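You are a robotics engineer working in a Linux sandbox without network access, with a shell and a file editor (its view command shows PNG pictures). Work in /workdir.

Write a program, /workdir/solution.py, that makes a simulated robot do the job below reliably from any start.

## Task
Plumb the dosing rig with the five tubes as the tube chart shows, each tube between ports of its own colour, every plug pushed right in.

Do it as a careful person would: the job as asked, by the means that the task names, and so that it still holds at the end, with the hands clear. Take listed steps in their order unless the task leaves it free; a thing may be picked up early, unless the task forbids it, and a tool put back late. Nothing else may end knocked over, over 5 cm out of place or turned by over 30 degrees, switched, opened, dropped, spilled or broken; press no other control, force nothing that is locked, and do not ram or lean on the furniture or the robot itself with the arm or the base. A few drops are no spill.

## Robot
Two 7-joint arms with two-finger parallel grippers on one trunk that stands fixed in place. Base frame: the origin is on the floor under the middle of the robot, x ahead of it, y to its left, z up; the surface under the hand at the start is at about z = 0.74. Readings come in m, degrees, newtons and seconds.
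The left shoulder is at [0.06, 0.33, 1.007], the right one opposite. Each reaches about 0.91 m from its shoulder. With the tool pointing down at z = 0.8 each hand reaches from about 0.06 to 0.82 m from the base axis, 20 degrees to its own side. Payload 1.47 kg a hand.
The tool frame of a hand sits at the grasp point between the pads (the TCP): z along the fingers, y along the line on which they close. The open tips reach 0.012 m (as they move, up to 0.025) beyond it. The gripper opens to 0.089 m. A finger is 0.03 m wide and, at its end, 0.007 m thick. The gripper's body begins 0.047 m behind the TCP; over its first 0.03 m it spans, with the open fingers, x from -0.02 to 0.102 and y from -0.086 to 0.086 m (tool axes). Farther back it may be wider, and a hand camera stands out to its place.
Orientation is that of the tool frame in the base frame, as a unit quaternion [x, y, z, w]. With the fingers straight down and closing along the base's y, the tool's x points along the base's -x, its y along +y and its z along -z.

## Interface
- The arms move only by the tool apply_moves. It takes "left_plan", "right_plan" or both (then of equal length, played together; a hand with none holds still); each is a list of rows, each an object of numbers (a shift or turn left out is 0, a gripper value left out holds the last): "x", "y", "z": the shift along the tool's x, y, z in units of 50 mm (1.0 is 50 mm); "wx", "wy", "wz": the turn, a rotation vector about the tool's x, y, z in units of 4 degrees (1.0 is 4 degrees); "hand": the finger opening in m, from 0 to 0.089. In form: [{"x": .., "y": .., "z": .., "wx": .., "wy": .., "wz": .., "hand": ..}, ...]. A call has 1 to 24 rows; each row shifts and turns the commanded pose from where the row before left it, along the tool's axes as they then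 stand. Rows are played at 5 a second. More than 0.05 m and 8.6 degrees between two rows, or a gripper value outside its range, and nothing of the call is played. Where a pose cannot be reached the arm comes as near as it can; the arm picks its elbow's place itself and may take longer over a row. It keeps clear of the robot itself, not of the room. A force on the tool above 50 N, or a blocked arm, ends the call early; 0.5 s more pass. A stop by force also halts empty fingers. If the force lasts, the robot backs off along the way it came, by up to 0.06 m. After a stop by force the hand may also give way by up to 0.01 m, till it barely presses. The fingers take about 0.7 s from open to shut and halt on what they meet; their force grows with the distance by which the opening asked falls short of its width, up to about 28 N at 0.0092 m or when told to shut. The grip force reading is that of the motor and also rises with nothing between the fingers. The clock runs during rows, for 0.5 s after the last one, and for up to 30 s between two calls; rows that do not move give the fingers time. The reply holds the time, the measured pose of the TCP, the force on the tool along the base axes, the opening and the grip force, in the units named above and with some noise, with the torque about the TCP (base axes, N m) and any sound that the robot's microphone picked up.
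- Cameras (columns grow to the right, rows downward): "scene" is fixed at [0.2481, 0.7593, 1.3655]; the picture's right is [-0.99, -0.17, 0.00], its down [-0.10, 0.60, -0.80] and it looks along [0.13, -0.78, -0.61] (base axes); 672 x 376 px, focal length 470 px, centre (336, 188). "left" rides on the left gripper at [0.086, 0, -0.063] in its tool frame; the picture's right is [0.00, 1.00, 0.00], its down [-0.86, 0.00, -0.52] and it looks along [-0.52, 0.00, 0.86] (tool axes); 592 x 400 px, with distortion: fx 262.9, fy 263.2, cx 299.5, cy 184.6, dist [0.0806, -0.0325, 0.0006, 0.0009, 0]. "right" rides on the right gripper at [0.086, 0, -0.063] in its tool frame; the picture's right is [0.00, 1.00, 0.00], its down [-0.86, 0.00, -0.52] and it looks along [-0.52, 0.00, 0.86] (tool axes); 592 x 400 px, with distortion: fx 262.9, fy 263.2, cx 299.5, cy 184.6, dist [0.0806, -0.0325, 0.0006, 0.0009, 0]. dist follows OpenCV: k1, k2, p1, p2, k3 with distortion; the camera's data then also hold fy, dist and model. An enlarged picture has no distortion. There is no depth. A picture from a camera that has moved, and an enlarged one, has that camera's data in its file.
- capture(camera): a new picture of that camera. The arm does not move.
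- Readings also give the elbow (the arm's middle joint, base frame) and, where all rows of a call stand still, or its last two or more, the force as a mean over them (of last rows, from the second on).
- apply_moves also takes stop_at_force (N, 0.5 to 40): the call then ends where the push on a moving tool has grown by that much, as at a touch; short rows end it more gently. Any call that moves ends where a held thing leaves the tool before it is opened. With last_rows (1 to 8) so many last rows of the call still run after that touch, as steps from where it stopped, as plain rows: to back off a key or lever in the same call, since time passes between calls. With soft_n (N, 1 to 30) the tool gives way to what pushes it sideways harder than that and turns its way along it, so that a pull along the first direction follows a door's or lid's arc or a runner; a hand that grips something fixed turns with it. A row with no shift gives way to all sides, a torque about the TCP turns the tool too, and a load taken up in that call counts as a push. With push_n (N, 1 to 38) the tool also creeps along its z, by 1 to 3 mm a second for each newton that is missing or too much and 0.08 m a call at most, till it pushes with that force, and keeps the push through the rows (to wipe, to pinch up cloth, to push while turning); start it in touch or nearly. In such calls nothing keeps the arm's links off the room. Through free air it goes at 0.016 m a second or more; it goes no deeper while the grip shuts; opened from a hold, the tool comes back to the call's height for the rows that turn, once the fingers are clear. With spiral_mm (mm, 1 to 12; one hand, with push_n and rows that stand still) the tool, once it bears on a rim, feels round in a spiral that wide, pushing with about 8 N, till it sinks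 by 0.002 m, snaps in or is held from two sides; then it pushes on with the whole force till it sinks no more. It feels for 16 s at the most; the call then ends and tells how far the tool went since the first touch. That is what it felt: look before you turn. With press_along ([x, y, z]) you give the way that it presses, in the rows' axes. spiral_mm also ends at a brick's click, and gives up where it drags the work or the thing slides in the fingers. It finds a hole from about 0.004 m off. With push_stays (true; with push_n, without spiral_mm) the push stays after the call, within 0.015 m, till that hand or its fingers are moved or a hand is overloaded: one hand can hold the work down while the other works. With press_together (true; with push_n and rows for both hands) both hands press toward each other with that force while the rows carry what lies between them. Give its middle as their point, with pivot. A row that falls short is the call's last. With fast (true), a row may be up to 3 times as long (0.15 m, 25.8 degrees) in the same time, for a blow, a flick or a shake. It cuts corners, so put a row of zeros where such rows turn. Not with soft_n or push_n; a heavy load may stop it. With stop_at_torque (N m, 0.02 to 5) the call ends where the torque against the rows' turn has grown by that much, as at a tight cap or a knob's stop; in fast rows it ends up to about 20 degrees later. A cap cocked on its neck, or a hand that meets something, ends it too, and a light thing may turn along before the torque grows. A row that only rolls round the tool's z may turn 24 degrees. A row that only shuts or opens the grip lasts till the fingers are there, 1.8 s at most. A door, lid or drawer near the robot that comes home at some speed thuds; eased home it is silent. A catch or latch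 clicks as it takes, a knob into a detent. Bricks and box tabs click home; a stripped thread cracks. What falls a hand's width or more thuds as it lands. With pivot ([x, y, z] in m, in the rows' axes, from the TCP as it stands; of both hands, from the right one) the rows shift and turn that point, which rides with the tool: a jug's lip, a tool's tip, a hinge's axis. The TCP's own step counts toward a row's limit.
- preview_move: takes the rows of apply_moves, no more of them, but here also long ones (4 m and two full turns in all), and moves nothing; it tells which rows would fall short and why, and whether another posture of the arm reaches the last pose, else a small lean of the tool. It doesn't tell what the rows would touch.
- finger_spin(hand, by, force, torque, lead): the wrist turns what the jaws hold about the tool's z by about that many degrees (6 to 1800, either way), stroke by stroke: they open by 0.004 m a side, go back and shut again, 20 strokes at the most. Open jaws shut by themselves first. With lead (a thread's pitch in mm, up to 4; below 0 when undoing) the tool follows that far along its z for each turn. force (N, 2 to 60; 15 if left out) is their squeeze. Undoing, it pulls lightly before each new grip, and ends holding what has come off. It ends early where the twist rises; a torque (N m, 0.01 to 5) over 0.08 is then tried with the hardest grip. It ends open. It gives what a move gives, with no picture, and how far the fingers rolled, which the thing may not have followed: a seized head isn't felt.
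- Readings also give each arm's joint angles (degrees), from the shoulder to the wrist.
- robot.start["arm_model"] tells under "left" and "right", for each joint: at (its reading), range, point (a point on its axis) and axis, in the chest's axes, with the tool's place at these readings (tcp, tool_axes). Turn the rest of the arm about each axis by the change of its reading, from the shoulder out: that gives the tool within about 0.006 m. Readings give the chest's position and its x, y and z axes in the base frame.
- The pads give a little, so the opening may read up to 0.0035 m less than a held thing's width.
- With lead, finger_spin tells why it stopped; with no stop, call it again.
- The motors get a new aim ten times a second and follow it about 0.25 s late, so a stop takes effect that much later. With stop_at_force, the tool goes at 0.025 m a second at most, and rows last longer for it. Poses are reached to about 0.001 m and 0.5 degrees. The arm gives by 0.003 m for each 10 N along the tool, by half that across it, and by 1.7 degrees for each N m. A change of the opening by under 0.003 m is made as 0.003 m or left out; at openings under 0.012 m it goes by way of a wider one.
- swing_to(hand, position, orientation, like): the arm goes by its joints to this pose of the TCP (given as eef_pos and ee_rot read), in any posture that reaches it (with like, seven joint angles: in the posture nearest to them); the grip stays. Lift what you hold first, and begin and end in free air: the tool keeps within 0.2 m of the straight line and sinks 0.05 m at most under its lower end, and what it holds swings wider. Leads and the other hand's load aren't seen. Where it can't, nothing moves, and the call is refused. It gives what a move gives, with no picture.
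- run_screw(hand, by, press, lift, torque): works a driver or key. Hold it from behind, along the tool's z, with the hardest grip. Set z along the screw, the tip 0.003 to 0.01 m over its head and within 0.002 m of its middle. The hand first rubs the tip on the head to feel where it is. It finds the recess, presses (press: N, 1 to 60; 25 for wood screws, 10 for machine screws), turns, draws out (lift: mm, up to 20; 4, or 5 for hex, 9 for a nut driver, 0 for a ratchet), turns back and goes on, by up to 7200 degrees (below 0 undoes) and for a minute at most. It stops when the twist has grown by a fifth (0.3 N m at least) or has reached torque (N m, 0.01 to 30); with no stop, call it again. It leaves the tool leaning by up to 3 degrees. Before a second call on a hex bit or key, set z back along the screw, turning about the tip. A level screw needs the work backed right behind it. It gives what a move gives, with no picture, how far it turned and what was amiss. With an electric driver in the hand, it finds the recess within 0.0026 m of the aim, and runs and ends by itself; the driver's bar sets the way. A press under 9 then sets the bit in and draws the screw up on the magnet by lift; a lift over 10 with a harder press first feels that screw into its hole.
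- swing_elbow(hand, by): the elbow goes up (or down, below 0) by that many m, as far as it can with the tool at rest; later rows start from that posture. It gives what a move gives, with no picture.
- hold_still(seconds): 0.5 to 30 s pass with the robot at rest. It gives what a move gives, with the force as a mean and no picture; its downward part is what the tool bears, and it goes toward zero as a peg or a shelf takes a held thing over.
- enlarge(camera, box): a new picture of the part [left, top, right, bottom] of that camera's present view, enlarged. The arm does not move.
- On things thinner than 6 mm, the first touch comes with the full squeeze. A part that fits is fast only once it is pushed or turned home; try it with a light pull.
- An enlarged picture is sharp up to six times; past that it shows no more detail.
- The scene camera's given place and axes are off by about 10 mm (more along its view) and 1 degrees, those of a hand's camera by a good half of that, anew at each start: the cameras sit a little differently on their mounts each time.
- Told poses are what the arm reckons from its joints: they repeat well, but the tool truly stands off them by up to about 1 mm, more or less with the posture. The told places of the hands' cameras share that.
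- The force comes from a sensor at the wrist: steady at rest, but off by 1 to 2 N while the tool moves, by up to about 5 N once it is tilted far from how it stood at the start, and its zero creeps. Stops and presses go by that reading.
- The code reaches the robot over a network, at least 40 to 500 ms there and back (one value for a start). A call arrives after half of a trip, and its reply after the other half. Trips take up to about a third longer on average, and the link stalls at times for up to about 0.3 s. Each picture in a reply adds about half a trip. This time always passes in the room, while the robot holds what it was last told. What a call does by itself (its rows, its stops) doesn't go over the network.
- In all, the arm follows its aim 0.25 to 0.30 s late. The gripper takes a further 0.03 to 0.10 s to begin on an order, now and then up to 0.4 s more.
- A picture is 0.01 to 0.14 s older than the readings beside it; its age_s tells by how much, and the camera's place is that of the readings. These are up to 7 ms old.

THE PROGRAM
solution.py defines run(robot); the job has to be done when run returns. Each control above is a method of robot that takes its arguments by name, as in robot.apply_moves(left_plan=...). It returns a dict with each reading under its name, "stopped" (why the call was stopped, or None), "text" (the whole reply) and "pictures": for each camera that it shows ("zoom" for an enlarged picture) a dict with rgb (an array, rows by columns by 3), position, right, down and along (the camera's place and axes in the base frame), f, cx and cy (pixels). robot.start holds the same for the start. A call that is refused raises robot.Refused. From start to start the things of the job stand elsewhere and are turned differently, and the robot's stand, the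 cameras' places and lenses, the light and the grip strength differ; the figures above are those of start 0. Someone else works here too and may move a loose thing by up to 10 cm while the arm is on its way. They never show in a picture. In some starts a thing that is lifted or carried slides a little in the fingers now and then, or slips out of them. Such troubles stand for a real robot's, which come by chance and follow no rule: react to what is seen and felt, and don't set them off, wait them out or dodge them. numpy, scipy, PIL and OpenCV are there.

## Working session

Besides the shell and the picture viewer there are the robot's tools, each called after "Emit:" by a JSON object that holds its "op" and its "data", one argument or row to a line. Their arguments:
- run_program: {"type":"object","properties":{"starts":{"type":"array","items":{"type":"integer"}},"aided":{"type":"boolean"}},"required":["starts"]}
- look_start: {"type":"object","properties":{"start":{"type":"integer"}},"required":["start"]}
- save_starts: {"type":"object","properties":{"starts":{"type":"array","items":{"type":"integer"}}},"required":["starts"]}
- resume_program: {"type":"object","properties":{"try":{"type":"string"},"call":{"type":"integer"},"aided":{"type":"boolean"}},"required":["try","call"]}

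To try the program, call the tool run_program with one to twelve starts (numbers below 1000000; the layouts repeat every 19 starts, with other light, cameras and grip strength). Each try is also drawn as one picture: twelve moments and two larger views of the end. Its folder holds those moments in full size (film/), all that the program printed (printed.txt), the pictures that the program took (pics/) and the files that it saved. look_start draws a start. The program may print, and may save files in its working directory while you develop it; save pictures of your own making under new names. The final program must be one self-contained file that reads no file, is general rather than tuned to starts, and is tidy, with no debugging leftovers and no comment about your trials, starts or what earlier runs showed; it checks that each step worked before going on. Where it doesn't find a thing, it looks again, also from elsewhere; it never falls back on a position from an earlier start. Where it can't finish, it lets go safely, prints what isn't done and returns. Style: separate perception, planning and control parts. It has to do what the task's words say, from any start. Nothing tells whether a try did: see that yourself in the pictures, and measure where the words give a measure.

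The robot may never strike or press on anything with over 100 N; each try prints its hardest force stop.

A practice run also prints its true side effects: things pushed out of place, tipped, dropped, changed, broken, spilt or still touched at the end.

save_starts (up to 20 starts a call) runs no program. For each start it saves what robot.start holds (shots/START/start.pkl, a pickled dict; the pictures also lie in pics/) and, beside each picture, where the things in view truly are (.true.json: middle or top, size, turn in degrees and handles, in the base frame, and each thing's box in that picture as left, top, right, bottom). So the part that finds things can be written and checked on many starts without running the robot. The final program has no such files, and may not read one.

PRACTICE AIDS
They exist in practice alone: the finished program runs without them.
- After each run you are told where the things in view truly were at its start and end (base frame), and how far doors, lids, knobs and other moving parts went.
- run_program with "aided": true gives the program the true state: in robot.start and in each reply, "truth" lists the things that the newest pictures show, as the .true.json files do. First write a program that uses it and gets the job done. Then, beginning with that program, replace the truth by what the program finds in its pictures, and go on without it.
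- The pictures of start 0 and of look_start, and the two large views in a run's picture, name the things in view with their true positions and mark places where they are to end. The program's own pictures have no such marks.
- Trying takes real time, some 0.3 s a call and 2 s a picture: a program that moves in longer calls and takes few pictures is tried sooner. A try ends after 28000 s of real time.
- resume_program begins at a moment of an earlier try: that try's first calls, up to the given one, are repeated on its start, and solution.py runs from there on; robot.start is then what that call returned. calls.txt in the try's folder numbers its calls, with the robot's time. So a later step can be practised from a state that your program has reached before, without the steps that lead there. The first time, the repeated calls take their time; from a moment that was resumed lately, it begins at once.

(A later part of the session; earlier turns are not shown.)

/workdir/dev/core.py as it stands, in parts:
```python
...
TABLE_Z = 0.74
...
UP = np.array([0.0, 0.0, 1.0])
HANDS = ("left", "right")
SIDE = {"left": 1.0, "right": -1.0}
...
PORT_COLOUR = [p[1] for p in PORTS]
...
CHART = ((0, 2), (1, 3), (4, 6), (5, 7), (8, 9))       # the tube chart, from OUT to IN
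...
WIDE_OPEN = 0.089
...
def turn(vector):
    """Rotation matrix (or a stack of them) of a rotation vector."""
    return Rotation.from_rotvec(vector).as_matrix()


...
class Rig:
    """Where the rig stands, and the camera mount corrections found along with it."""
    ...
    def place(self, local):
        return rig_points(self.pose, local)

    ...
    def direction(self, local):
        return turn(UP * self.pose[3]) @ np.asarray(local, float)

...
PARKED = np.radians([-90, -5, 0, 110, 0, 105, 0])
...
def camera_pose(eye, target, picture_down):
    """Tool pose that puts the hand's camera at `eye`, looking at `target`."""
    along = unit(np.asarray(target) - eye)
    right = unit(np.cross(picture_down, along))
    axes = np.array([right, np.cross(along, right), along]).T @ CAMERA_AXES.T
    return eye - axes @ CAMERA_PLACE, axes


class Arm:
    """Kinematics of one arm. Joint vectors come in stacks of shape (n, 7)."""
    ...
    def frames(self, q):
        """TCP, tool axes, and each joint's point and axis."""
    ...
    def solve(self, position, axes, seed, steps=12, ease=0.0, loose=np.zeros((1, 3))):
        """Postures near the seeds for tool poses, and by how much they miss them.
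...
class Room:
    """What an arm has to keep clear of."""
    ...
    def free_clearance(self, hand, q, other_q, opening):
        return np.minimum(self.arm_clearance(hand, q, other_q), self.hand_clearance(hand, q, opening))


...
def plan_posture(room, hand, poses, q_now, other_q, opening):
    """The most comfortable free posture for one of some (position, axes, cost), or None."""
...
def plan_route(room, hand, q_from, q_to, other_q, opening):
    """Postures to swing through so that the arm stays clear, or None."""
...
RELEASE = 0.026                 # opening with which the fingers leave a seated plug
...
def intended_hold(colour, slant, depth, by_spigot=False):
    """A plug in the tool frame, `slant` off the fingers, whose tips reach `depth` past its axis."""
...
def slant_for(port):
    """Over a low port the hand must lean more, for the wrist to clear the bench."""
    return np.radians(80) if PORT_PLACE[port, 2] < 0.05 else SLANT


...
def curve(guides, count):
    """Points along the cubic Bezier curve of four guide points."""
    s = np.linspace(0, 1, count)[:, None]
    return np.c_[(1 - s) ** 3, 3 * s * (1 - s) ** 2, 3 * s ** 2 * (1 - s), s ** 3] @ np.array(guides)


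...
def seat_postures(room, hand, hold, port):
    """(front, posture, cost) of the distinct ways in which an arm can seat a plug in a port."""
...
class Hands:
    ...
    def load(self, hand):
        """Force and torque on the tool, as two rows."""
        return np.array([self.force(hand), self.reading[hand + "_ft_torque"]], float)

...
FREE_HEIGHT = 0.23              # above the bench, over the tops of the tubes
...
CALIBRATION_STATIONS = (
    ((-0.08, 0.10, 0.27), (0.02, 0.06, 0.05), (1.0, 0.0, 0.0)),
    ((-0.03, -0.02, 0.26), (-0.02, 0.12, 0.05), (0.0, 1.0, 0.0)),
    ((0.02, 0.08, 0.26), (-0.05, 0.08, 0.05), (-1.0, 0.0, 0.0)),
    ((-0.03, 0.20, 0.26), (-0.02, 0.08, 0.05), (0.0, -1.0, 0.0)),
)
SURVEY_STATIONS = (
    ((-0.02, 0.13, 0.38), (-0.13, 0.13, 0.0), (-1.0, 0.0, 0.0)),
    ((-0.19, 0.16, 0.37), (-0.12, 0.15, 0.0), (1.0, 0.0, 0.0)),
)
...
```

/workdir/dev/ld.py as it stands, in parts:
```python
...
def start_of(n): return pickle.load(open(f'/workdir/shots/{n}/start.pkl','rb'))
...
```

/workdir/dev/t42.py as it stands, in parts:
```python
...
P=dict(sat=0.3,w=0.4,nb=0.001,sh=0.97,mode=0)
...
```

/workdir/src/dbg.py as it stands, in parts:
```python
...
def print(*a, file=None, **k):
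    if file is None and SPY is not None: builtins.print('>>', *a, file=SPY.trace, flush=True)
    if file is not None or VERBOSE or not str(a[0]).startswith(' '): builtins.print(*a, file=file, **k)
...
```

```bash
cd /workdir; cp -r src old/src_043; cp solution.py old/solution_043.py; grep -n "^def \|^class " solution.py | sed -n 60,150p | awk -F'[:( ]' '{printf "%s:%s ",$1,$3}'; echo; sed -n '/^def plan_route/,/^def thin_out/p' solution.py; sed -n '/    def swing/,/    def parked/p' solution.py
```

```text
1114:plan_grips 1147:plan_spigot_grips 1173:curve 1179:toward_mate 1183:plan_landing 1200:heading 1205:peel_paths 1225:carry_path 1241:Transfer 1255:Regrip 1265:seat_postures 1289:follow_backward 1321:plan_transfer 1367:plan_seat 1385:plan_regrip 1396:plan_press 1408:plan_removal 1431:thin_out 1452:overhangs 1460:tangle_cost 1478:open_moves 1499:mishaps_with 1505:wariness 1511:choose_transfer 1532:freer_place 1546:inward_place 1560:plan_shifts 1578:choose_rescue 1591:choose_parting 1604:choose_shift 1612:misled 1617:choose_removal 1631:Setback 1635:Refusal 1639:Barred 1643:Rethink 1648:tolerating 1656:plan_row 1661:Hands 1822:holds_plug 1826:close_on 1832:check_approach 1839:take 1868:measure_hold 1879:carry 1892:aim 1906:free_load 1912:push_home 1936:insert 1956:check_port 1965:seat 1975:approach_port 1985:take_seated 1996:press_again 2006:withdraw 2019:let_go 2028:clear_hands 2038:lay_down 2042:put_back 2050:run_transfer 2073:run_removal 2113:tour 2125:search_rig 2137:find_rig 2158:survey_again 2173:look_at_ports 2183:inspect 2194:take_stock 2209:left_to_do 2217:Job 2275:run 
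def plan_route(room, hand, q_from, q_to, other_q, opening):
    """Postures to swing through so that the arm stays clear, or None."""
    leave, arrive = (in_free_air(room, hand, q, other_q, opening) for q in (q_from, q_to))
    vias = plan_crossing(room, hand, leave, arrive, other_q, opening)
    if vias is None:
        return None
    route = [q_from, leave, *vias, arrive, q_to]
    return [q for last, q in zip(route, route[1:]) if not np.array_equal(last, q)]


def plan_crossing(room, hand, q_from, q_to, other_q, opening):
    """The postures, if any, by which to go between two in free air. None if there is no way."""
    def gaps(starts, ends, count):
        share = np.linspace(0, 1, count)[:, None, None]
        q = (starts * (1 - share) + ends * share).reshape(-1, 7)
        return room.free_clearance(hand, q, other_q, opening).reshape(count, -1).min(0)

    needed = min(0.01, room.free_clearance(hand, np.array([q_from, q_to]), other_q, opening).min() - 0.003)
    if gaps(q_from, q_to, 24)[0] >= needed:
        return []
    arm, random = room.arms[hand], np.random.default_rng(0)
    for spread in (0.2, 0.35, 0.5, 0.8):
        share = random.uniform(0.05, 0.95, (60, 1))
        vias = q_from * (1 - share) + q_to * share + random.normal(0, spread, (60, 7))
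        vias[:, 1] -= spread
        vias = np.clip(vias, arm.easy[:, 0] - 0.2, arm.easy[:, 1] + 0.2)
        vias = vias[room.free_clearance(hand, vias, other_q, opening) > 0.02]
        length = np.linalg.norm(vias - q_from, axis=1) + np.linalg.norm(vias - q_to, axis=1)
        for via in vias[np.argsort(length)][:25]:
            if gaps(np.array([q_from, via]), np.array([via, q_to]), 20).min() >= needed:
                return [via]
    return None


# ---------------------------------------------------------------------------- grips

NOSE_GAP = 0.003                # how far the body's front face stands out past the fingers
HOVER = 0.028                   # a carry ends with the spigot's tip this far above the port
APPROACH = 0.055                # length of the straight approach to a grip
LIFT = 0.025
BACK_OFF = 0.03                 # how far the fingers draw back from a seated plug for a look at it
RELEASE = 0.026                 # opening with which the fingers leave a seated plug
ROLLS = np.radians([0, -9, 9, -18, 18, -32, 32, -50, 50, -75, 75])      # of the hand round a plug, from above
SLANT = np.radians(84)          # between the fingers and the axis of the plug that they hold
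OTHER_SLANTS = np.radians([70, 89])
OPENINGS = ((0.034, 0.0), (0.025, 0.5), (0.021, 1.5))                   # for the approach, each with a cost


def frame(axis, side):
    """Axes with the first along `axis` and the second toward `side`."""
    side = unit(side - np.dot(side, axis) * axis)
    return np.array([axis, side, np.cross(axis, side)]).T


def intended_hold(colour, slant, depth, by_spigot=False):
    """A plug in the tool frame, `slant` off the fingers, whose tips reach `depth` past its axis."""
    axis = np.array([-np.sin(slant), 0.0, np.cos(slant)])
    side = np.array([-np.cos(slant), 0.0, -np.sin(slant)])
    front_edge = BODY_HALF + NOSE_GAP + 2 * FINGER_HALF if by_spigot else BODY_HALF - NOSE_GAP
    along = np.array([-FINGER_HALF, 0.0, FINGER_TIP]) @ axis - front_edge
    aside = np.array([FINGER_HALF, 0.0, FINGER_TIP]) @ side + depth
    return Plug(colour, along * axis + aside * side, axis)


def tool_pose(hold, centre, plug_frame):
    """The tool pose at which a held plug has some place and frame (axis, side of the hand)."""
    axes = plug_frame @ frame(hold.axis, -UP).T
    return centre - axes @ hold.centre, axes


def slant_for(port):
    """Over a low port the hand must lean more, for the wrist to clear the bench."""
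    return np.radians(80) if PORT_PLACE[port, 2] < 0.05 else SLANT


@dataclass
class Grip:
    """A way to take a plug."""
    hold: Plug
    plug_frame: np.ndarray
    position: np.ndarray
    axes: np.ndarray
    slant: float
    opening: float
    shortfall: float = 0.0          # how much sooner than wished the bench or the rig stops the fingers
    by_spigot: bool = False         # else by the body
    cost: float = 0.0

    @property
    def width(self):
        return 2 * (SPIGOT_RADIUS if self.by_spigot else BODY_RADIUS)

    @property
    def depth(self):
        """How far the middle of the fingertips reaches past the plug's axis."""
        return float((self.hold.centre - FINGER_TIP * UP) @ frame(self.hold.axis, -UP)[:, 1])


def make_grip(rig, plug, side, slant, opening, by_spigot=False):
    """The grip from one side of a plug, as deep as the bench and the rig allow."""
    plug_frame, depth = frame(plug.axis, side), 0.007 + 0.03 * np.cos(slant)
    position, axes = tool_pose(intended_hold(plug.colour, slant, depth, by_spigot), plug.centre, plug_frame)
    tips = position + np.vstack([finger_outline(opening), finger_outline(2 * BODY_RADIUS)]) @ axes.T
    shortfall = max(0.0, TABLE_Z + 0.001 - tips[:, 2].min()) / max(plug_frame[2, 1], 0.05)
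    shorter = shortfall + np.arange(0.0, 0.008, 0.001)
    shortfall = shorter[np.argmax(rig.distance(tips + shorter[:, None, None] * plug_frame[:, 1]).min(1) > 0.002)]
    hold = intended_hold(plug.colour, slant, depth - shortfall, by_spigot)
    return Grip(hold, plug_frame, *tool_pose(hold, plug.centre, plug_frame), slant, opening, shortfall, by_spigot)


def plan_grips(room, plug, slant, least_depth=0.003):
    """The ways to grip a plug without meeting anything else, best first."""
    upper = frame(plug.axis, UP if np.hypot(*plug.axis[:2]) > 0.2 else room.rig.direction((-1.0, 0.0, 0.0)))[:, 1]
    bodies = room.bodies(but=[plug])
    tubes = room.tubes
    if plug.tube is not None:
        tubes = tubes[cdist(tubes, plug.tube[:10]).min(1) > 1e-6]
    tubes = tubes[np.linalg.norm(tubes - plug.centre, axis=1) < 0.2]
    grips = []
    for roll, lean in itertools.product(ROLLS, (slant, *OTHER_SLANTS)):
        options = []
        for opening, tightness in OPENINGS:
            grip = make_grip(room.rig, plug, turn(plug.axis * roll) @ upper, lean, opening)
            if grip.depth < (0.001 if roll == 0 and lean == slant else least_depth):
                continue
            skin = grip.position + hand_outline(opening) @ grip.axes.T
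            room_for_body = room.solid_distance(grip.position + body_outline(opening) @ grip.axes.T).min()
            room_for_hand = min(room.rig.distance(skin).min(), room_for_body)
            if room_for_hand < 0.002:
                continue
            shut = grip.position + finger_outline(2 * BODY_RADIUS) @ grip.axes.T
            swept = np.vstack([skin, shut] + [skin - back * grip.axes[:, 2] for back in (0.02, 0.04)])
            grip.cost = (0.3 * abs(roll) + 80 * grip.shortfall + 200 * max(0.0, 0.004 - grip.depth) + tightness
                         + 1.0 * (lean != slant) + 300 * max(0.0, 0.008 - room_for_hand)
                         + min(8.0, 800 * max(0.0, 0.004 + BODY_RADIUS - segment_distance(swept, bodies).min())))
            if len(tubes):
                weights = np.where(np.linalg.norm(tubes - plug.centre, axis=1) < 0.04, 900, 250)
                grip.cost += (weights * np.clip(0.005 + TUBE_RADIUS - cdist(swept, tubes).min(0), 0, None)).max()
            options.append(grip)
        grips += sorted(options, key=lambda grip: grip.cost)[:1]
    return sorted(grips, key=lambda grip: grip.cost)


def plan_spigot_grips(room, plug):
    """The grip of a lying plug's spigot from above, as a list that is empty if the hand has no room."""
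    grip = make_grip(room.rig, plug, UP, np.pi / 2, 2 * SPIGOT_RADIUS + 0.003, by_spigot=True)
    skin = grip.position + hand_outline(grip.opening) @ grip.axes.T
    others = np.vstack([MAST] + [other.centre for other in room.plugs if other is not plug])
    grip.cost = 500 * max(0.0, 0.02 - cdist(skin, others).min())
    return [grip] if grip.depth > 0.002 and room.rig.distance(skin).min() > 0.002 else []


# ---------------------------------------------------------------------------- carries

HANG = 0.32                     # height of a level plug at which the tube's other plug hangs free
SPAN = 0.19                     # distance from a port at which the other plug comes to rest

# Shapes of a carry: from how far in front and above it comes to the port, the stretch of the way on
# which the plug is tipped upright, and a cost.
CARRY_STYLES = ((0.08, 0.03, (0.5, 1.0), 0.0), (0.06, 0.03, (0.25, 0.95), 0.15), (0.02, 0.05, (0.2, 1.0), 0.4),
                (0.0, 0.06, (0.5, 1.0), 0.6))
# How far a hanging tube is turned from the line of the ports toward its touchdown place, and a
# cost: the less it is turned, the easier for the arm, but the closer its other end comes to the rig.
SKEWS = ((1.0, 0.0), (0.6, 1.0), (0.2, 3.0))
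LEVEL_SEEDS = np.radians([(j1, 25, j3, 125, side * j5, j6, side * j7)
                          for j1, j3 in ((60, 0), (-10, 0), (30, 50), (30, -50)) for side in (1, -1)
                          for j5, j6, j7 in ((-110, 65, 150), (-110, 65, -150), (40, -50, 30), (40, -50, -30))])


def curve(guides, count):
    """Points along the cubic Bezier curve of four guide points."""
    s = np.linspace(0, 1, count)[:, None]
    return np.c_[(1 - s) ** 3, 3 * s * (1 - s) ** 2, 3 * s ** 2 * (1 - s), s ** 3] @ np.array(guides)


def toward_mate(port):
    return np.sign(PORT_PLACE[MATE[port], 1] - PORT_PLACE[port, 1])


def plan_landing(room, plug, port):
    """Where a tube's free end should touch down and come to rest when `plug` goes to a port."""
    rig = room.rig
    others = [other for other in room.plugs if other not in (plug, plug.partner)]
    tubes = np.vstack([MAST] + [other.tube for other in others if other.tube is not None])
    options = []
    for x in (-0.095, -0.11, -0.125, -0.14):
        sideways = np.sqrt(SPAN ** 2 - (x - PORT_PLACE[port, 0]) ** 2)
        rest, down = (rig.place((x + ahead, np.clip(PORT_PLACE[port, 1] + toward_mate(port) * y, -0.39, 0.30), 0.0))
                      for ahead, y in ((0.0, sideways), (-0.015, sideways + 0.05)))
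        track = np.linspace(rest, down, 5)
        cost = (60 * max(0.0, 0.035 - segment_distance(track, room.bodies(but=[plug, plug.partner])).min())
                + 50 * max(0.0, 0.02 - np.linalg.norm(tubes - rest, axis=1).min()) + 8 * abs(x + 0.11))
        options.append((cost, down, rest))
    return min(options, key=lambda option: option[0])


def heading(direction):
    """The angle of a direction from straight ahead, from 0 to a full turn."""
    return np.arctan2(direction[1], direction[0]) % (2 * np.pi)


def peel_paths(rig, plug, plug_frame, port, down):
    """(places, frames, cost) of ways to lift a plug so that its tube peels off the bench without
    dragging, and to bring it to where its other end hangs over a touchdown place."""
    start = plug.centre + LIFT * UP
    back = ((plug.partner.centre if plug.partner else plug.at(-0.3)) - plug.centre) * [1, 1, 0]
    top = rig.local(plug.centre + 0.7 * back)
    top = rig.place((np.clip(top[0], -0.17, -0.11), top[1], HANG))
    rise = curve([start, start + 0.15 * UP, top - 0.4 * back - 0.03 * UP, top], 5)[:-1]
    share = np.clip(np.linspace(-0.3, 1, 10), 0, 1)[:, None]
    levelling = turn_of(frame(unit(plug.axis * [1, 1, 0]), UP) @ plug_frame.T)
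    paths = []
    for skew, cost in SKEWS:
        axis = unit(rig.direction((PORT_PLACE[port] - rig.local(down)) * [skew, 1, 0]))
        places = np.vstack([rise, np.linspace(top, down + 0.02 * axis + HANG * UP, 6)])
        yaw = heading(axis) - heading(plug.axis)
        for way in [yaw] + [yaw - 2 * np.pi * np.sign(yaw)] * int(abs(yaw) > np.pi):
            paths.append((places, turn(share * way * UP) @ turn(share * levelling) @ plug_frame, cost + 0.3 * abs(way)))
    return paths


def carry_path(rig, start, plug_frame, port, style, count=11):
    """Places and frames of a plug from some place to upright over a port, leaving its roll aside."""
    bulge, height, tips, _ = style
    end = rig.port(port) + (SPIGOT_END + HOVER) * UP
    leave = rig.local(start)
    if leave[2] > HANG - 0.05:
        leave += (0.0, 0.5 * (PORT_PLACE[port, 1] - leave[1]), -0.06)
    else:
        leave = (min(leave[0], -0.10), leave[1], leave[2] + 0.06)
    places = curve([start, rig.place(leave), end + rig.direction((-bulge, 0.0, height)), end], count)
    tip = np.interp(np.linspace(0, 1, count), tips, (0, 1))[:, None]
    axis = plug_frame[:, 0]
    return places, turn(tip * unit(np.cross(axis, -UP)) * angle_between(axis, -UP)) @ plug_frame


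@dataclass
class Transfer:
    """How one plug gets from the bench into its port."""
    hand: str
    plug: Plug
    port: int                       # None if the plug is only moved to a freer place
    grip: Grip
    front: np.ndarray               # level direction from the port toward the hand
    above: np.ndarray               # posture from which the grip is approached
    carry: np.ndarray               # postures from the lift to above the port
    arch: np.ndarray                # where the tube is expected to run afterwards
    cost: float


@dataclass
class Regrip:
    """How a plug that stands in a port is taken hold of."""
    hand: str
    port: int
    grip: Grip
    above: np.ndarray               # posture from which the grip is approached
    cost: float
    carry: np.ndarray = None        # if it is to be pulled out: postures from the port to the bench


def seat_postures(room, hand, hold, port):
    """(front, posture, cost) of the distinct ways in which an arm can seat a plug in a port."""
    arm, rig = room.arms[hand], room.rig
    azimuths = np.radians([0, -12, 12, -24, 24, -36, 36, -50, 50])
    fronts = np.array([rig.direction((-np.cos(a), np.sin(a), 0.0)) for a in azimuths])
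    positions, axes = tool_pose(hold, rig.port(port) + BODY_HALF * UP, np.array([frame(-UP, f) for f in fronts]))
    which = np.repeat(np.arange(len(fronts)), len(LEVEL_SEEDS))
    q, miss = arm.solve(positions[which], axes[which], np.tile(LEVEL_SEEDS, (len(fronts), 1)), 36, 0.3)
    skin = positions[:, None] + hand_outline(RELEASE) @ axes.transpose(0, 2, 1)
    beside = segment_distance(skin, room.standing(but=port)).min((1, 2)) - BODY_RADIUS
    gap = room.arm_clearance(hand, q, PARKED)
    backed_off = arm.solve((positions - BACK_OFF * axes[:, :, 2])[which], axes[which], q, 4)[0]
    cost = (0.5 * arm.strain(q)[0] + 50 * np.clip(0.025 - gap, 0, None)
            + 80 * np.clip(0.005 - room.arm_clearance(hand, backed_off, PARKED), 0, None)
            + (np.abs(azimuths) + 200 * np.clip(0.009 - beside, 0, None))[which])
    fits = (room.solid_distance(skin[:, 80:]).min(1) > 0.002) & (beside > 0.003)
    good = (miss < REACHED) & (gap > 0.004) & fits[which]
    found = []
    for k in np.flatnonzero(good)[np.argsort(cost[good])]:
        if all(which[k] != which[j] or np.abs(q[k] - q[j]).max() > 0.6 for j in found):
            found.append(k)
    return [(fronts[which[k]], q[k], cost[k]) for k in found[:24]]


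def follow_backward(room, hand, hold, places, frames, q, rolling):
    """Postures along paths (path, step) of a held plug that end near `q`, and the paths' costs.

    The hand's roll round the plug agrees with the frames up to the first of the steps `rolling`,
    changes evenly over these steps, and is the arm's own choice after them. It is kept still once
    the plug is nearly upright, for there the tube would swing round with it.
    """
    arm, in_hand = room.arms[hand], frame(hold.axis, -UP)
    postures, cost = np.zeros(places.shape[:2] + (7,)), np.zeros(len(q))
    alive = np.arange(len(q))
    for step in reversed(range(places.shape[1])):
        if not len(alive):
            break
        wished, now = frames[alive, step], arm.frames(q)[1] @ in_hand
        axis = wished[:, :, 0]
        offset = wished.transpose(0, 2, 1) @ turn(np.cross(now[:, :, 0], axis)) @ now
        kept = 1.0 if step >= rolling[-1] else max(step - rolling[0], 0) / max(step + 1 - rolling[0], 1)
        roll = kept * np.arctan2(offset[:, 2, 1], offset[:, 1, 1])
        position, axes = tool_pose(hold, places[alive, step], turn(roll[:, None] * axis) @ wished)
        found, miss = arm.solve(position, axes, q, 7, 0.15, axis * (axis[:, 2:] > -0.9) * (step >= rolling[-1]))
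        gap = room.arm_clearance(hand, found, PARKED)
        rearing = np.clip(arm.frames(found)[1][:, 2, 2] - 0.1, 0, None)
        leeway = REACHED + 0.008 * min(max(step - 2, 0), places.shape[1] - 1 - step, 4)
        good = (miss < leeway) & (gap > 0.004) & (np.abs(found - q).max(1) < 0.8)
        postures[alive, step] = found
        cost[alive] += ((0.4 if step == 1 else 0.05) * (arm.strain(found)[0] + 100 * np.clip(0.025 - gap, 0, None))
                        + 15 * miss + 0.5 * rearing + 0.15 * np.sum((found - q) ** 2, 1))
        cost[alive[~good]] = np.inf
        alive, q = alive[good], found[good]
    return postures, cost


def plan_transfer(room, hand, plug, port, grip):
    """The best way for a hand to bring a gripped plug to a port, or None.

    Postures at the port are followed backward to the grip, so the arm needs no flip on the way.
    """
    rig = room.rig
    seats = seat_postures(room, hand, grip.hold, port)
    if not seats:
        return None
    tail = rig.port(port) + (BODY_HALF - COLLAR_END) * UP
    first_end = plug.partner is None or plug.partner.port is None
    if first_end:
        _, down, rest = plan_landing(room, plug, port)
        leads, rolling = peel_paths(rig, plug, grip.plug_frame, port, down), range(4, 12)
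        arch = curve([tail, tail + 0.1 * UP, 0.7 * rest + 0.3 * tail + 0.06 * UP, rest], 40)
    else:
        leads, rolling = [((plug.centre + LIFT * UP)[None], grip.plug_frame[None], 0.0)], range(2, 11)
        arch = curve([tail, tail + 0.14 * UP, plug.partner.at(-0.16), plug.partner.at(COLLAR_END)], 40)
    paths = []
    for (lead_places, lead_frames, lead_cost), style in itertools.product(leads, CARRY_STYLES):
        places, frames = carry_path(rig, lead_places[-1], lead_frames[-1], port, style)
        paths.append(([plug.centre - APPROACH * grip.axes[:, 2], plug.centre, *lead_places[:-1], *places],
                      [grip.plug_frame, grip.plug_frame, *lead_frames[:-1], *frames], lead_cost + style[3]))
    places, frames, path_cost = (np.repeat(part, len(seats), axis=0) for part in zip(*paths))
    fronts, q, seat_cost = (np.array(part * len(paths)) for part in zip(*seats))
    postures, cost = follow_backward(room, hand, grip.hold, places, frames, q, rolling)
    cost += path_cost + seat_cost + grip.cost

    bodies = room.bodies(but=[plug, plug.partner] if first_end else [plug])
    raised = np.vstack([MAST] + [other.tube[other.tube[:, 2] > TABLE_Z + 0.03] for other in room.plugs
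                                 if other.tube is not None and other not in (plug, plug.partner)])
    best = None
    for k in np.argsort(cost)[:16]:
        if best is not None and cost[k] > best.cost or not np.isfinite(cost[k]):
            break
        tcp, tool = room.arms[hand].frames(postures[k, 2:])[:2]
        skin = tcp[:, None] + hand_outline(0.015)[::2] @ tool.transpose(0, 2, 1)
        if room.solid_distance(skin).min() > 0.006:
            total = (cost[k] + min(4.0, 300 * max(0.0, 0.008 + BODY_RADIUS - segment_distance(skin, bodies).min()))
                     + 80 * max(0.0, 0.015 - cdist(skin[-8:].reshape(-1, 3), raised).min())
                     + 80 * max(0.0, 0.025 - cdist(skin[-1] - 0.04 * UP, arch[14:]).min()))
            if best is None or total < best.cost:
                best = Transfer(hand, plug, port, grip, fronts[k], postures[k, 0], postures[k, 2:], arch, float(total))
    return best


def plan_seat(room, hand, hold, place, front, q):
    """The tool pose that has a held plug home in the port at `place`, or None.

    The plug may lean a little if the arm, now at `q`, could not bring it quite upright.
    """
    aside = np.cross(UP, front)
    for lean in np.radians([0, 2.5, -2.5, 5, -5]):
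        plug_frame = turn(lean * aside) @ frame(-UP, front)
        tip = place - (SPIGOT_END - BODY_HALF) * UP
        position, axes = tool_pose(hold, tip - SPIGOT_END * plug_frame[:, 0], plug_frame)
        posture, miss = room.arms[hand].solve(position[None], axes[None], q[None], 15)
        body = position + body_outline(2 * BODY_RADIUS) @ axes.T
        if (miss[0] < REACHED and room.arm_clearance(hand, posture, PARKED)[0] > -0.002
                and room.solid_distance(body).min() > 0):
            return position, axes
    return None


def plan_regrip(room, hand, port, hold, front, q):
    """How a hand takes hold of the plug in a port, in a posture near `q`. None if it cannot."""
    plug, plug_frame = seated_plug(room.rig, port, room.gaps[port]), frame(-UP, front)
    grip = Grip(hold, plug_frame, *tool_pose(hold, plug.centre, plug_frame), slant_for(port), RELEASE)
    start = grip.position - APPROACH * grip.axes[:, 2] + LIFT * UP
    above, miss = room.arms[hand].solve(start[None], grip.axes[None], q[None], 15, 0.15)
    if miss[0] > REACHED or room.arm_clearance(hand, above, PARKED)[0] < 0.004:
        return None
    return Regrip(hand, port, grip, above[0], 0.5 * room.arms[hand].strain(above)[0][0])


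def plan_press(room, port):
    """The best way to take hold of a plug that stands out of its port, or None."""
    hold, options = intended_hold(PORT_COLOUR[port], slant_for(port), 0.009), []
    for hand in HANDS:
        for front, q, cost in seat_postures(room, hand, hold, port):
            regrip = plan_regrip(room, hand, port, hold, front, q)
            if regrip is not None:
                regrip.cost += cost
                options.append(regrip)
    return min(options, key=lambda regrip: regrip.cost, default=None)


def plan_removal(room, seated):
    """The best way to pull a plug out of its port and lay its tube down in the open, or None.

    That is the transfer which would fetch it from there, run backward.
    """
    rest = room.without(seated)
    anchor = seated.partner if seated.partner is not None and seated.partner.port is not None else None
    options = []
    for x, y, way in itertools.product((-0.13, -0.17, -0.21), (-0.1, 0.05), (-1, 1)):
        lane = room.rig.place(np.linspace((x, y + 0.155 * way, BODY_RADIUS), (x, y - 0.155 * way, BODY_RADIUS), 12))
        laid = Plug(seated.colour, lane[0], room.rig.direction((0.0, way, 0.0)), partner=anchor)
        if anchor is not None and np.linalg.norm((laid.centre - anchor.centre)[:2]) > SPAN + 0.02:
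            continue
        crowding = 10 * np.clip(0.03 - cdist(lane, np.vstack([MAST, rest.tubes])).min(1), 0, None).sum()
        for grip, hand in itertools.product(plan_grips(rest, laid, slant_for(seated.port))[:1], HANDS):
            transfer = plan_transfer(rest, hand, laid, seated.port, grip)
            regrip = transfer and plan_regrip(room, hand, seated.port, grip.hold, transfer.front, transfer.carry[-1])
            if regrip is not None:
                regrip.cost, regrip.carry = transfer.cost + crowding, transfer.carry[::-1]
                options.append(regrip)
    return min(options, key=lambda regrip: regrip.cost, default=None)


def thin_out(room, hand, postures):
    def swing(self, hand, q, splits=2):
        """Go by the joints to a posture, in shorter hops if the robot will not do it in one."""
        tcp, tool = (part[0] for part in self.arms[hand].frames(q[None])[:2])
        try:
            self.call("swing_to", hand=hand, position=tcp.tolist(), like=np.degrees(q).tolist(),
                      orientation=Rotation.from_matrix(tool).as_quat().tolist())
        except Refusal:
            if splits:
                self.swing(hand, (self.joints(hand) + q) / 2, splits - 1)
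                self.swing(hand, q, splits - 1)
                return
            self.slide(hand, tcp, tool)
        if np.linalg.norm(self.pose(hand)[0] - tcp) > 0.015:
            raise Barred(f"the {hand} arm fell short")

    def make_room(self, hand, wanted):
        """Edge a cramped arm away from what it is close to."""
        for _ in range(6):
            pose = plan_escape(self.room, hand, self.joints(hand), self.joints(other_hand(hand)),
                               self.opening(hand), wanted)
            if pose is None or self.slide(hand, *pose, stop_at_force=8):
                return

    def travel(self, hand, q):
        """Bring an empty hand to a posture; if the way is barred, once more from a freer start."""
        try:
            self.follow_route(hand, q)
        except Barred:
            self.make_room(hand, 0.07)
            self.follow_route(hand, q)

    def follow_route(self, hand, q):
        """Swing to a posture along a free route; the other arm makes way if need be."""
        if np.abs(q - self.joints(hand)).max() < 0.06:
            return
        other = other_hand(hand)
        route = plan_route(self.room, hand, self.joints(hand), q, self.joints(other), self.opening(hand))
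        if route is None and not self.parked(other) and not is_parked(q):
            self.park(other)
            route = plan_route(self.room, hand, self.joints(hand), q, self.joints(other), self.opening(hand))
        if route is None:
            raise Barred(f"no free route for the {hand} arm")
        for posture in route:
            self.swing(hand, posture)

    def parked(self, hand):
```

```bash
cd /workdir && sed -n '/^class Room/,/^def plan_route/p' solution.py | head -190; cat runs/043_start7012/calls.txt | awk 'NR>1{d=$2-p; if(d>9) print $0, d} {p=$2}' | head -50 | tr '\n' ';'
```

```text
class Room:
    """What an arm has to keep clear of."""

    def __init__(self, arms):
        self.arms = arms
        self.rig = None
        self.gaps = {}                          # for each filled port, how far its plug stands out
        self.plugs = []
        self.tubes = np.zeros((0, 3))           # points along the tubes

    def show(self, plugs):
        self.plugs = plugs
        self.tubes = np.vstack([np.zeros((0, 3))] + [plug.tube for k, plug in enumerate(plugs)
                                                     if plug.tube is not None and plug.partner not in plugs[:k]])

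    def without(self, plug):
        """The room with a plug's whole tube taken away."""
        room = Room(self.arms)
        room.rig, room.gaps = self.rig, self.gaps
        room.show([other for other in self.plugs if other not in (plug, plug.partner)])
        return room

    def bodies(self, but):
        """The plugs, but for some, as segments."""
        return np.array([MAST] + [plug.at([COLLAR_END + 0.004, SPIGOT_END - 0.006])
                                  for plug in self.plugs if plug not in but])

    def standing(self, but):
        """The plugs in the ports, but for one port, as segments that take in the tube's stiff start."""
        return np.array([MAST] + [plug.at([COLLAR_END - 0.01, BODY_HALF]) for plug in self.plugs
                                  if plug.port not in (None, but)])

    def solid_distance(self, points):
        """Distance of points to the bench and the rig."""
        if self.rig is None:
            return points[..., 2] - TABLE_Z - 0.11 - 0.2 * (points[..., 0] > 0.64)
        return np.minimum(points[..., 2] - TABLE_Z, self.rig.distance(points))

    def arm_clearance(self, hand, q, other_q):
        """Least gap between the links and the room, the mast, the arm's base or the other arm."""
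        arm = self.arms[hand]
        balls, radii, wrist = arm.balls(q), Arm.BALL_RADII, Arm.FIRST_WRIST_BALL
        gaps = [self.solid_distance(balls[:, 4:wrist + 3]) - (radii + Arm.HOUSINGS)[4:wrist + 3],
                segment_distance(balls[:, 2:], MAST[None])[..., 0] - radii[2:] - 0.04]
        own = np.linalg.norm(balls[:, wrist:, None] - balls[:, None, :4], axis=-1) - radii[wrist:, None] - radii[:4]
        bones = arm.bones(q)
        middles = np.concatenate([bones[:, 2:], (bones[:, 2:-1] + bones[:, 3:]) / 2], 1)
        other = self.arms[other_hand(hand)].bones(other_q[None])[0]
        gaps += [own.reshape(len(q), -1),
                 segment_distance(middles, np.stack([other[:-1], other[1:]], 1)).min(2) - ARMS_APART]
        return np.concatenate(gaps, 1).min(1)

    def hand_clearance(self, hand, q, opening):
        """Least gap, less a margin, between a hand and the bench, the rig or the tubes."""
        arm = self.arms[hand]
        tcp, tool = arm.frames(q)[:2]
        skin = tcp[:, None] + hand_outline(opening)[::5] @ tool.transpose(0, 2, 1)
        gap = self.solid_distance(skin).min(1) - 0.015
        if self.gaps:
            gap = np.minimum(gap, self.rig.distance(skin, ARCHES).min(1))
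        raised = self.tubes[self.tubes[:, 2] > TABLE_Z + 0.03]
        if len(raised):
            reach = np.linalg.norm(arm.balls(q)[:, -6:, None] - raised, axis=-1).min(2)
            gap = np.minimum(gap, (reach - Arm.BALL_RADII[-6:]).min(1))
        return gap

    def free_clearance(self, hand, q, other_q, opening):
        return np.minimum(self.arm_clearance(hand, q, other_q), self.hand_clearance(hand, q, opening))


def other_hand(hand):
    return HANDS[1 - HANDS.index(hand)]


def is_parked(q):
    return np.abs(q - PARKED)[:6].max() < 0.3


SEEDS = np.radians([(j1, 10, j3, 120, j5, 65, j7) for j1, j3 in ((10, 0), (60, 0), (60, -40), (10, 40))
                    for j5 in (0, -100, 100) for j7 in (-140, -50, 50, 140)])


def plan_posture(room, hand, poses, q_now, other_q, opening):
    """The most comfortable free posture for one of some (position, axes, cost), or None."""
    arm, seeds = room.arms[hand], np.vstack([q_now, SEEDS])
    positions, axes, cost = (np.repeat(np.array(part), len(seeds), axis=0) for part in zip(*poses))
    q, miss = arm.solve(positions, axes, np.tile(seeds, (len(poses), 1)), steps=36, ease=0.3)
    gap = room.free_clearance(hand, q, other_q, opening)
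    cost = cost + arm.strain(q)[0] + 0.08 * np.abs(q - q_now).sum(1) + 30 * np.clip(0.03 - gap, 0, None)
    cost[(miss > REACHED) | (gap < 0.0)] = np.inf
    return q[np.argmin(cost)] if np.isfinite(cost.min()) else None


def in_free_air(room, hand, q, other_q, opening):
    """The posture itself, or one with the hand lifted and drawn back if it is down among things."""
    arm = room.arms[hand]
    tcp, tool = arm.frames(q[None])[:2]
    shifts = np.array([(-back, 0.0, up) for back in (0.0, 0.03, 0.07) for up in (0.05, 0.10, 0.16)])
    found, miss = arm.solve(tcp + shifts, tool, np.tile(q, (len(shifts), 1)), 10, 0.1)
    options = np.vstack([q, found])
    worth = (np.minimum(room.free_clearance(hand, options, other_q, opening), 0.03)
             - np.r_[0.0, 0.005 + 0.04 * np.linalg.norm(shifts, axis=1) + miss]
             - 0.004 * np.abs(options - q).max(1))
    return options[np.argmax(worth)]


def plan_escape(room, hand, q, other_q, opening, wanted):
    """A tool pose close by that brings a cramped arm nearer to a wanted clearance, or None."""
    arm = room.arms[hand]
    tcp, tool = arm.frames(q[None])[:2]
    steps = np.vstack([np.zeros(6), np.eye(6), -np.eye(6)]) * np.repeat([0.025, 0.12], 3)
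    positions, axes = tcp + steps[:, :3], turn(steps[:, 3:]) @ tool
    options, miss = arm.solve(positions, axes, np.tile(q, (len(steps), 1)), 10)
    gap, hand_gap = room.arm_clearance(hand, options, other_q), room.hand_clearance(hand, options, opening)
    allowed = (miss < REACHED) & (hand_gap > min(hand_gap[0], 0.0) - 0.006)
    k = np.argmax(np.where(allowed, gap - 0.002 * steps.any(1), -np.inf))
    return (positions[k], axes[k]) if k and gap[0] < wanted else None


def plan_route(room, hand, q_from, q_to, other_q, opening):
27 82.1 s apply_moves 27.8;79 195.0 s apply_moves 14.5;130 300.6 s swing_to 20.8;184 414.1 s apply_moves 12.8;235 524.9 s swing_to 19.6;262 582.7 s apply_moves 17.5;286 638.5 s apply_moves 9.7;335 748.0 s swing_to 18.1;441 973.4 s swing_to 15.9;467 1030.0 s apply_moves 17.5;491 1086.5 s apply_moves 10.1;515 1137.7 s apply_moves 16.9;525 1170.3 s swing_to 15;
```

```bash
cd /workdir/dev && cat > t66.py <<'P'
import sys,glob,json,os,numpy as np
run=sys.argv[1]; line=[]; last=None
for f in sorted(glob.glob(f'/workdir/runs/{run}/pics/*.json'),key=lambda f:int(os.path.basename(f).split('_')[0])):
    n,cam=os.path.basename(f)[:-5].split('_')
    if cam=='scene': continue
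    p=json.load(open(f))
    if cam=='zoom': line.append(f'z{n}'); continue
    line.append(f"{n}{cam[0]}({','.join('%d'%round(x*100) for x in p['position'])})")
print(' '.join(line))
P
python3 t66.py 043_start7012; echo; python3 t66.py 043_start7061
```

```text
000l(36,13,112) 000r(31,-25,112) 004l(45,0,101) 007l(50,-12,100) 009l(55,-2,100) 012l(50,10,100) 014l(51,3,112) 017l(34,6,111) 021r(45,-20,101) 023r(50,-8,100) 026r(55,-18,100) 028r(50,-30,100) 031r(51,-23,112) 033r(34,-26,111) z040 z042 z061 z063 z083 090r(51,-23,112) 093r(34,-26,111) 096l(34,6,111) 099l(51,3,112) z106 z108 z120 z122 z142 149l(51,3,112) 151l(34,6,111) 155r(34,-26,111) 157r(51,-23,112) z164 z166 z184 z186 z202 209l(51,3,112) 211l(34,6,111) 214r(51,-23,112) 217r(34,-26,111) z224 z226 z236 z238 z258 264r(51,-23,112) 266r(34,-26,111) 270l(34,6,111) 272l(51,3,112) z278 z280 z296 z298 z313 319r(34,-26,111) 322r(51,-23,112) 325l(51,3,112) 327l(34,6,111) z332 z335 z344 z346 z365 371l(51,3,112) 373l(34,6,111) 377r(51,-23,112) 379r(34,-26,111) z387 z389 z404 z406 z424 430l(51,3,112) 432l(34,6,111) 436r(34,-26,111) 438r(51,-23,112) z444 z446 z458 z460 z475 483l(51,3,112) 485l(34,6,111) 488r(51,-23,112) 490r(34,-26,111) z497 z499 z512 z514 z529 535l(51,3,112) 537l(34,6,111) 540r(34,-26,111) 542r(51,-23,112) z548 z550 z563 z565 z576 z582 z583 z584 z590 z591 z592 z594 599r(51,-23,112) 601r(34,-26,111) 604l(34,6,111) 607l(51,3,112) z609 z610 z611 z613 z614 z615 z619 z620 z621 z623

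000l(27,29,115) 000r(30,-6,116) 004l(40,21,101) 006l(45,9,100) 009l(50,19,100) 011l(45,31,100) 014l(46,24,112) 017l(29,27,111) 021r(40,1,101) 023r(45,13,100) 026r(50,3,100) 028r(45,-9,100) 031r(46,-2,112) 034r(29,-5,111) z042 z045 z063 z066 z085 092l(46,24,112) 095l(29,27,111) 098r(29,-5,111) 101r(46,-2,112) z107 z109 z121 z123 z141 148r(46,-2,112) 150r(29,-5,111) 154l(29,27,111) 156l(46,24,112) z162 z164 z180 z182 z197 204l(46,24,112) 206l(29,27,111) 209r(29,-5,111) 212r(46,-2,112) z218 z220 z230 z232 z253 259r(46,-2,112) 262r(29,-5,111) 265l(29,27,111) 267l(46,24,112) z273 z275 z292 z294 z308 314l(46,24,112) 316l(29,27,111) 320r(29,-5,111) 322r(46,-2,112) 324r(28,5,99) 327r(35,-19,107) 329r(46,-11,109) 333l(28,16,99) 336l(34,41,107) 339l(46,33,109) z347 z349 357l(46,24,112) 360l(29,27,111) 363r(46,-2,112) 365r(29,-5,111) 367r(28,6,99) 370r(35,-19,107) 372r(46,-11,109) 375l(28,15,99) 379l(34,41,107) 382l(46,33,109) z390 z392 399l(46,24,112) 401l(29,27,111) 404r(46,-2,112) 406r(29,-5,111) 409r(28,6,99) 412r(35,-19,107) 414r(46,-11,109) 417l(28,16,99) 420l(34,41,107) 423l(46,33,109) z431 z433 441l(46,24,112) 443l(29,27,111) 446r(46,-2,112) 449r(29,-5,111) 451r(28,5,99) 454r(35,-19,107) 456r(46,-11,109) 459l(28,16,99) 462l(34,41,107) 465l(46,33,109) z473 z475 483l(46,24,112) 485l(29,27,111) 488r(46,-2,112) 490r(29,-5,111) 493r(28,6,99) 496r(35,-19,107) 498r(46,-11,109) 501l(28,16,99) 504l(35,41,107) 507l(46,33,109) z514 z516 z530 z532 z546 553l(46,24,112) 555l(29,27,111) 558r(46,-2,112) 560r(29,-5,111) 562r(28,5,99) 565r(35,-19,107) 567r(46,-11,109) 570l(28,16,99) 573l(34,41,107) 576l(45,33,109) z584 z586 z596 z598 z615 622r(46,-2,112) 624r(29,-5,111) 627l(46,24,112) 629l(29,27,111) 631l(28,15,99) 634l(34,41,107) 637l(45,33,109) 640r(28,5,99) 643r(35,-19,107) 645r(46,-11,109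) z653 z655 z670 z672 z689 696l(46,24,112) 698l(29,27,111) 701r(46,-2,112) 703r(29,-5,111) z708 z710 722r(46,-2,112) 724r(29,-5,111) 728l(29,27,111) 730l(46,24,112) z735 z737 z746 z748 z763 769l(46,24,112) 771l(29,27,111) 775r(29,-5,111) 777r(46,-2,112) z783 z785 799l(46,24,112) 801l(29,27,111) 804r(46,-2,112) 806r(29,-5,111) z813 z815 z824 z826 z837 843l(46,24,112) 845l(29,27,111) 848r(29,-5,111) 851r(46,-2,112) z854 z855 z856 z859 z860 z861 z866 z867 z868 z870
```

```bash
cd /workdir/dev && cat > t67.py <<'P'
from ld import *
import core,sys
from multiprocessing import Pool
T=pickle.load(open('/workdir/dev/rigs.pkl','rb'))
def room_of(n):
    st=start_of(n); arms={h:Arm(st,h) for h in HANDS}; r=Room(arms)
    r.rig=Rig(np.r_[T[n],TABLE_Z,0.0],dict.fromkeys(HANDS,np.zeros(6))); r.gaps={p:0.0 for p in range(10)}
    tubes=[]
    for a,b in CHART:
        A,B=(r.rig.port(p)+0.034*UP for p in (a,b)); tubes.append(curve([A,A+0.15*UP,B+0.15*UP,B],40))
    r.tubes=np.vstack(tubes); return r
def stops_of(r,hand):
    out=[]; mirror,middle=np.array([1.0,SIDE[hand],1.0]),np.array([0.0,-0.04,0.0]); q=PARKED
    g,t=r.gaps,r.tubes; r.gaps={}; r.tubes=np.zeros((0,3))
    for eye,target,down in CALIBRATION_STATIONS+SURVEY_STATIONS:
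        e,ta,d=r.rig.place(middle+mirror*eye),r.rig.place(middle+mirror*target),r.rig.direction(mirror*down)
        poses=[(*camera_pose(e,ta,turn(UP*roll)@d),0.7*abs(roll)) for roll in (0.0,-0.35,0.35,-0.8,0.8)]
        qq=plan_posture(r,hand,poses,q,PARKED,WIDE_OPEN)
        if qq is not None: q=qq; out.append(q)
    r.gaps,r.tubes=g,t
    return out[-2:]
def cases(n):
    r=room_of(n); out=[]
    for hand in HANDS:
        S=stops_of(r,hand); arm=r.arms[hand]
        for port in range(10):
            seats=seat_postures(r,hand,intended_hold(PORT_COLOUR[port],slant_for(port),0.009),port)
            seats=[s for s in seats if s[2]<min(6,seats[0][2]+2.5)][::3]
            for front,q,c in seats:
                tcp,tool=arm.frames(q[None])[:2]; p=tcp[0]-0.055*tool[0][:,2]; q=q[None]
                for z in np.linspace(p[2],TABLE_Z+FREE_HEIGHT,6): q,miss=arm.solve(np.r_[p[:2],z][None],tool,q,6)
                for goal in [np.r_[PARKED[:6],np.clip(q[0,6],-2.5,2.5)]]+S[:1]:
                    out.append((n,hand,port,q[0],goal))
    return out
def test(cs):
    r=room_of(cs[0][0]); res=[]
    for n,hand,port,q,goal in cs:
        t=time.time(); route=plan_route(r,hand,q,goal,PARKED,RELEASE); res.append((None if route is None else len(route),time.time()-t))
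    return res
if __name__=='__main__':
    with Pool(2) as P:
        if not os.path.exists('/tmp/routes.pkl'):
            pickle.dump(P.map(cases,[0,1,3,6,7,8,9,10,12,14,17]),open('/tmp/routes.pkl','wb'))
        C=pickle.load(open('/tmp/routes.pkl','rb')); R=P.map(test,C)
    C=sum(C,[]); R=sum(R,[])
    bad=[c for c,r in zip(C,R) if r[0] is None]; pickle.dump(bad,open('/tmp/badroutes.pkl','wb'))
    print(len(C),'cases; none:',len(bad),'lengths',np.bincount([r[0] for r in R if r[0]]),'time',np.percentile([r[1] for r in R],[50,90,100]))
    for n,hand,port,q,goal in bad[:25]:
        r=room_of(n); print(n,hand,port,np.degrees(q).round(),np.degrees(goal).round(),r.free_clearance(hand,np.array([q,goal]),PARKED,RELEASE))
P
OMP_NUM_THREADS=1 timeout 570 python3 t67.py
```

```text
2036 cases; none: 125 lengths [  0  21 975 915] time [0.0688 0.7949 1.3754]
0 left 0 [-145.   72.  114.  170.  125.    8.  172.] [ 20. -34.   6. 140.  -3.  60.  27.] [0.0031 0.0747]
0 left 0 [ 142.   91. -106.  164. -114.  -12. -172.] [ -90.   -5.    0.  110.    0.  105. -143.] [-0.0433  0.1945]
0 left 0 [ 142.   91. -106.  164. -114.  -12. -172.] [ 20. -34.   6. 140.  -3.  60.  27.] [-0.0433  0.0747]
0 left 1 [ 153.   80. -108.  164. -118.   -1. -172.] [ -90.   -5.    0.  110.    0.  105. -143.] [-0.0023  0.1945]
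0 left 1 [ 153.   80. -108.  164. -118.   -1. -172.] [ 20. -34.   6. 140.  -3.  60.  27.] [-0.0023  0.0747]
0 left 1 [-172.  115.  -26.  178.  135.   28.   19.] [-90.  -5.   0. 110.   0. 105.  19.] [-0.0316  0.1952]
0 left 1 [-172.  115.  -26.  178.  135.   28.   19.] [ 20. -34.   6. 140.  -3.  60.  27.] [-0.0316  0.0747]
0 left 2 [-108.  115.   52.  178.  160.   62.   61.] [-90.  -5.   0. 110.   0. 105.  61.] [-0.0036  0.1959]
0 left 2 [-108.  115.   52.  178.  160.   62.   61.] [ 20. -34.   6. 140.  -3.  60.  27.] [-0.0036  0.0747]
0 left 2 [ 162.   65. -110.  164. -125.   13. -172.] [ -90.   -5.    0.  110.    0.  105. -143.] [0.0095 0.1945]
0 left 2 [ 162.   65. -110.  164. -125.   13. -172.] [ 20. -34.   6. 140.  -3.  60.  27.] [0.0095 0.0747]
0 left 3 [-109.  115.   56.  176.  172.   51.   56.] [-90.  -5.   0. 110.   0. 105.  56.] [0.0011 0.1956]
0 left 3 [-109.  115.   56.  176.  172.   51.   56.] [ 20. -34.   6. 140.  -3.  60.  27.] [0.0011 0.0747]
0 left 4 [-102.   51.  110.  160.  138.   25.  167.] [ 20. -34.   6. 140.  -3.  60.  27.] [0.0025 0.0747]
0 left 4 [ 157.  115.  -63.  173. -172.   58.  -61.] [-90.  -5.   0. 110.   0. 105. -61.] [0.0002 0.2048]
0 left 4 [ 157.  115.  -63.  173. -172.   58.  -61.] [ 20. -34.   6. 140.  -3.  60.  27.] [0.0002 0.0747]
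0 right 6 [ 152.  115.  -68.  165. -172.   57.  -64.] [-90.  -5.   0. 110.   0. 105. -64.] [-0.0104  0.1976]
0 right 6 [ 152.  115.  -68.  165. -172.   57.  -64.] [ 33. -21.   8. 130.  -8.  60.  44.] [-0.0104  0.0747]
0 right 7 [ 151.  115.  -66.  171. -172.   63.  -63.] [-90.  -5.   0. 110.   0. 105. -63.] [-0.0073  0.1969]
0 right 7 [ 151.  115.  -66.  171. -172.   63.  -63.] [ 33. -21.   8. 130.  -8.  60.  44.] [-0.0073  0.0747]
0 right 8 [ 152.   68. -106.  152. -123.    3. -172.] [ -90.   -5.    0.  110.    0.  105. -143.] [-0.0062  0.1943]
1 left 1 [ 132.   73.  -94.  166.  172.   68. -105.] [ -90.   -5.    0.  110.    0.  105. -105.] [-0.0206  0.2145]
1 left 1 [ 132.   73.  -94.  166.  172.   68. -105.] [ 34.  -8.   7. 118. -10.  59.  46.] [-0.0206  0.0747]
1 left 5 [ 131.  115.  -84.  143. -172.   64.  -71.] [-90.  -5.   0. 110.   0. 105. -71.] [-0.0195  0.2145]
1 left 5 [ 131.  115.  -84.  143. -172.   64.  -71.] [ 34.  -8.   7. 118. -10.  59.  46.] [-0.0195  0.0747]
```

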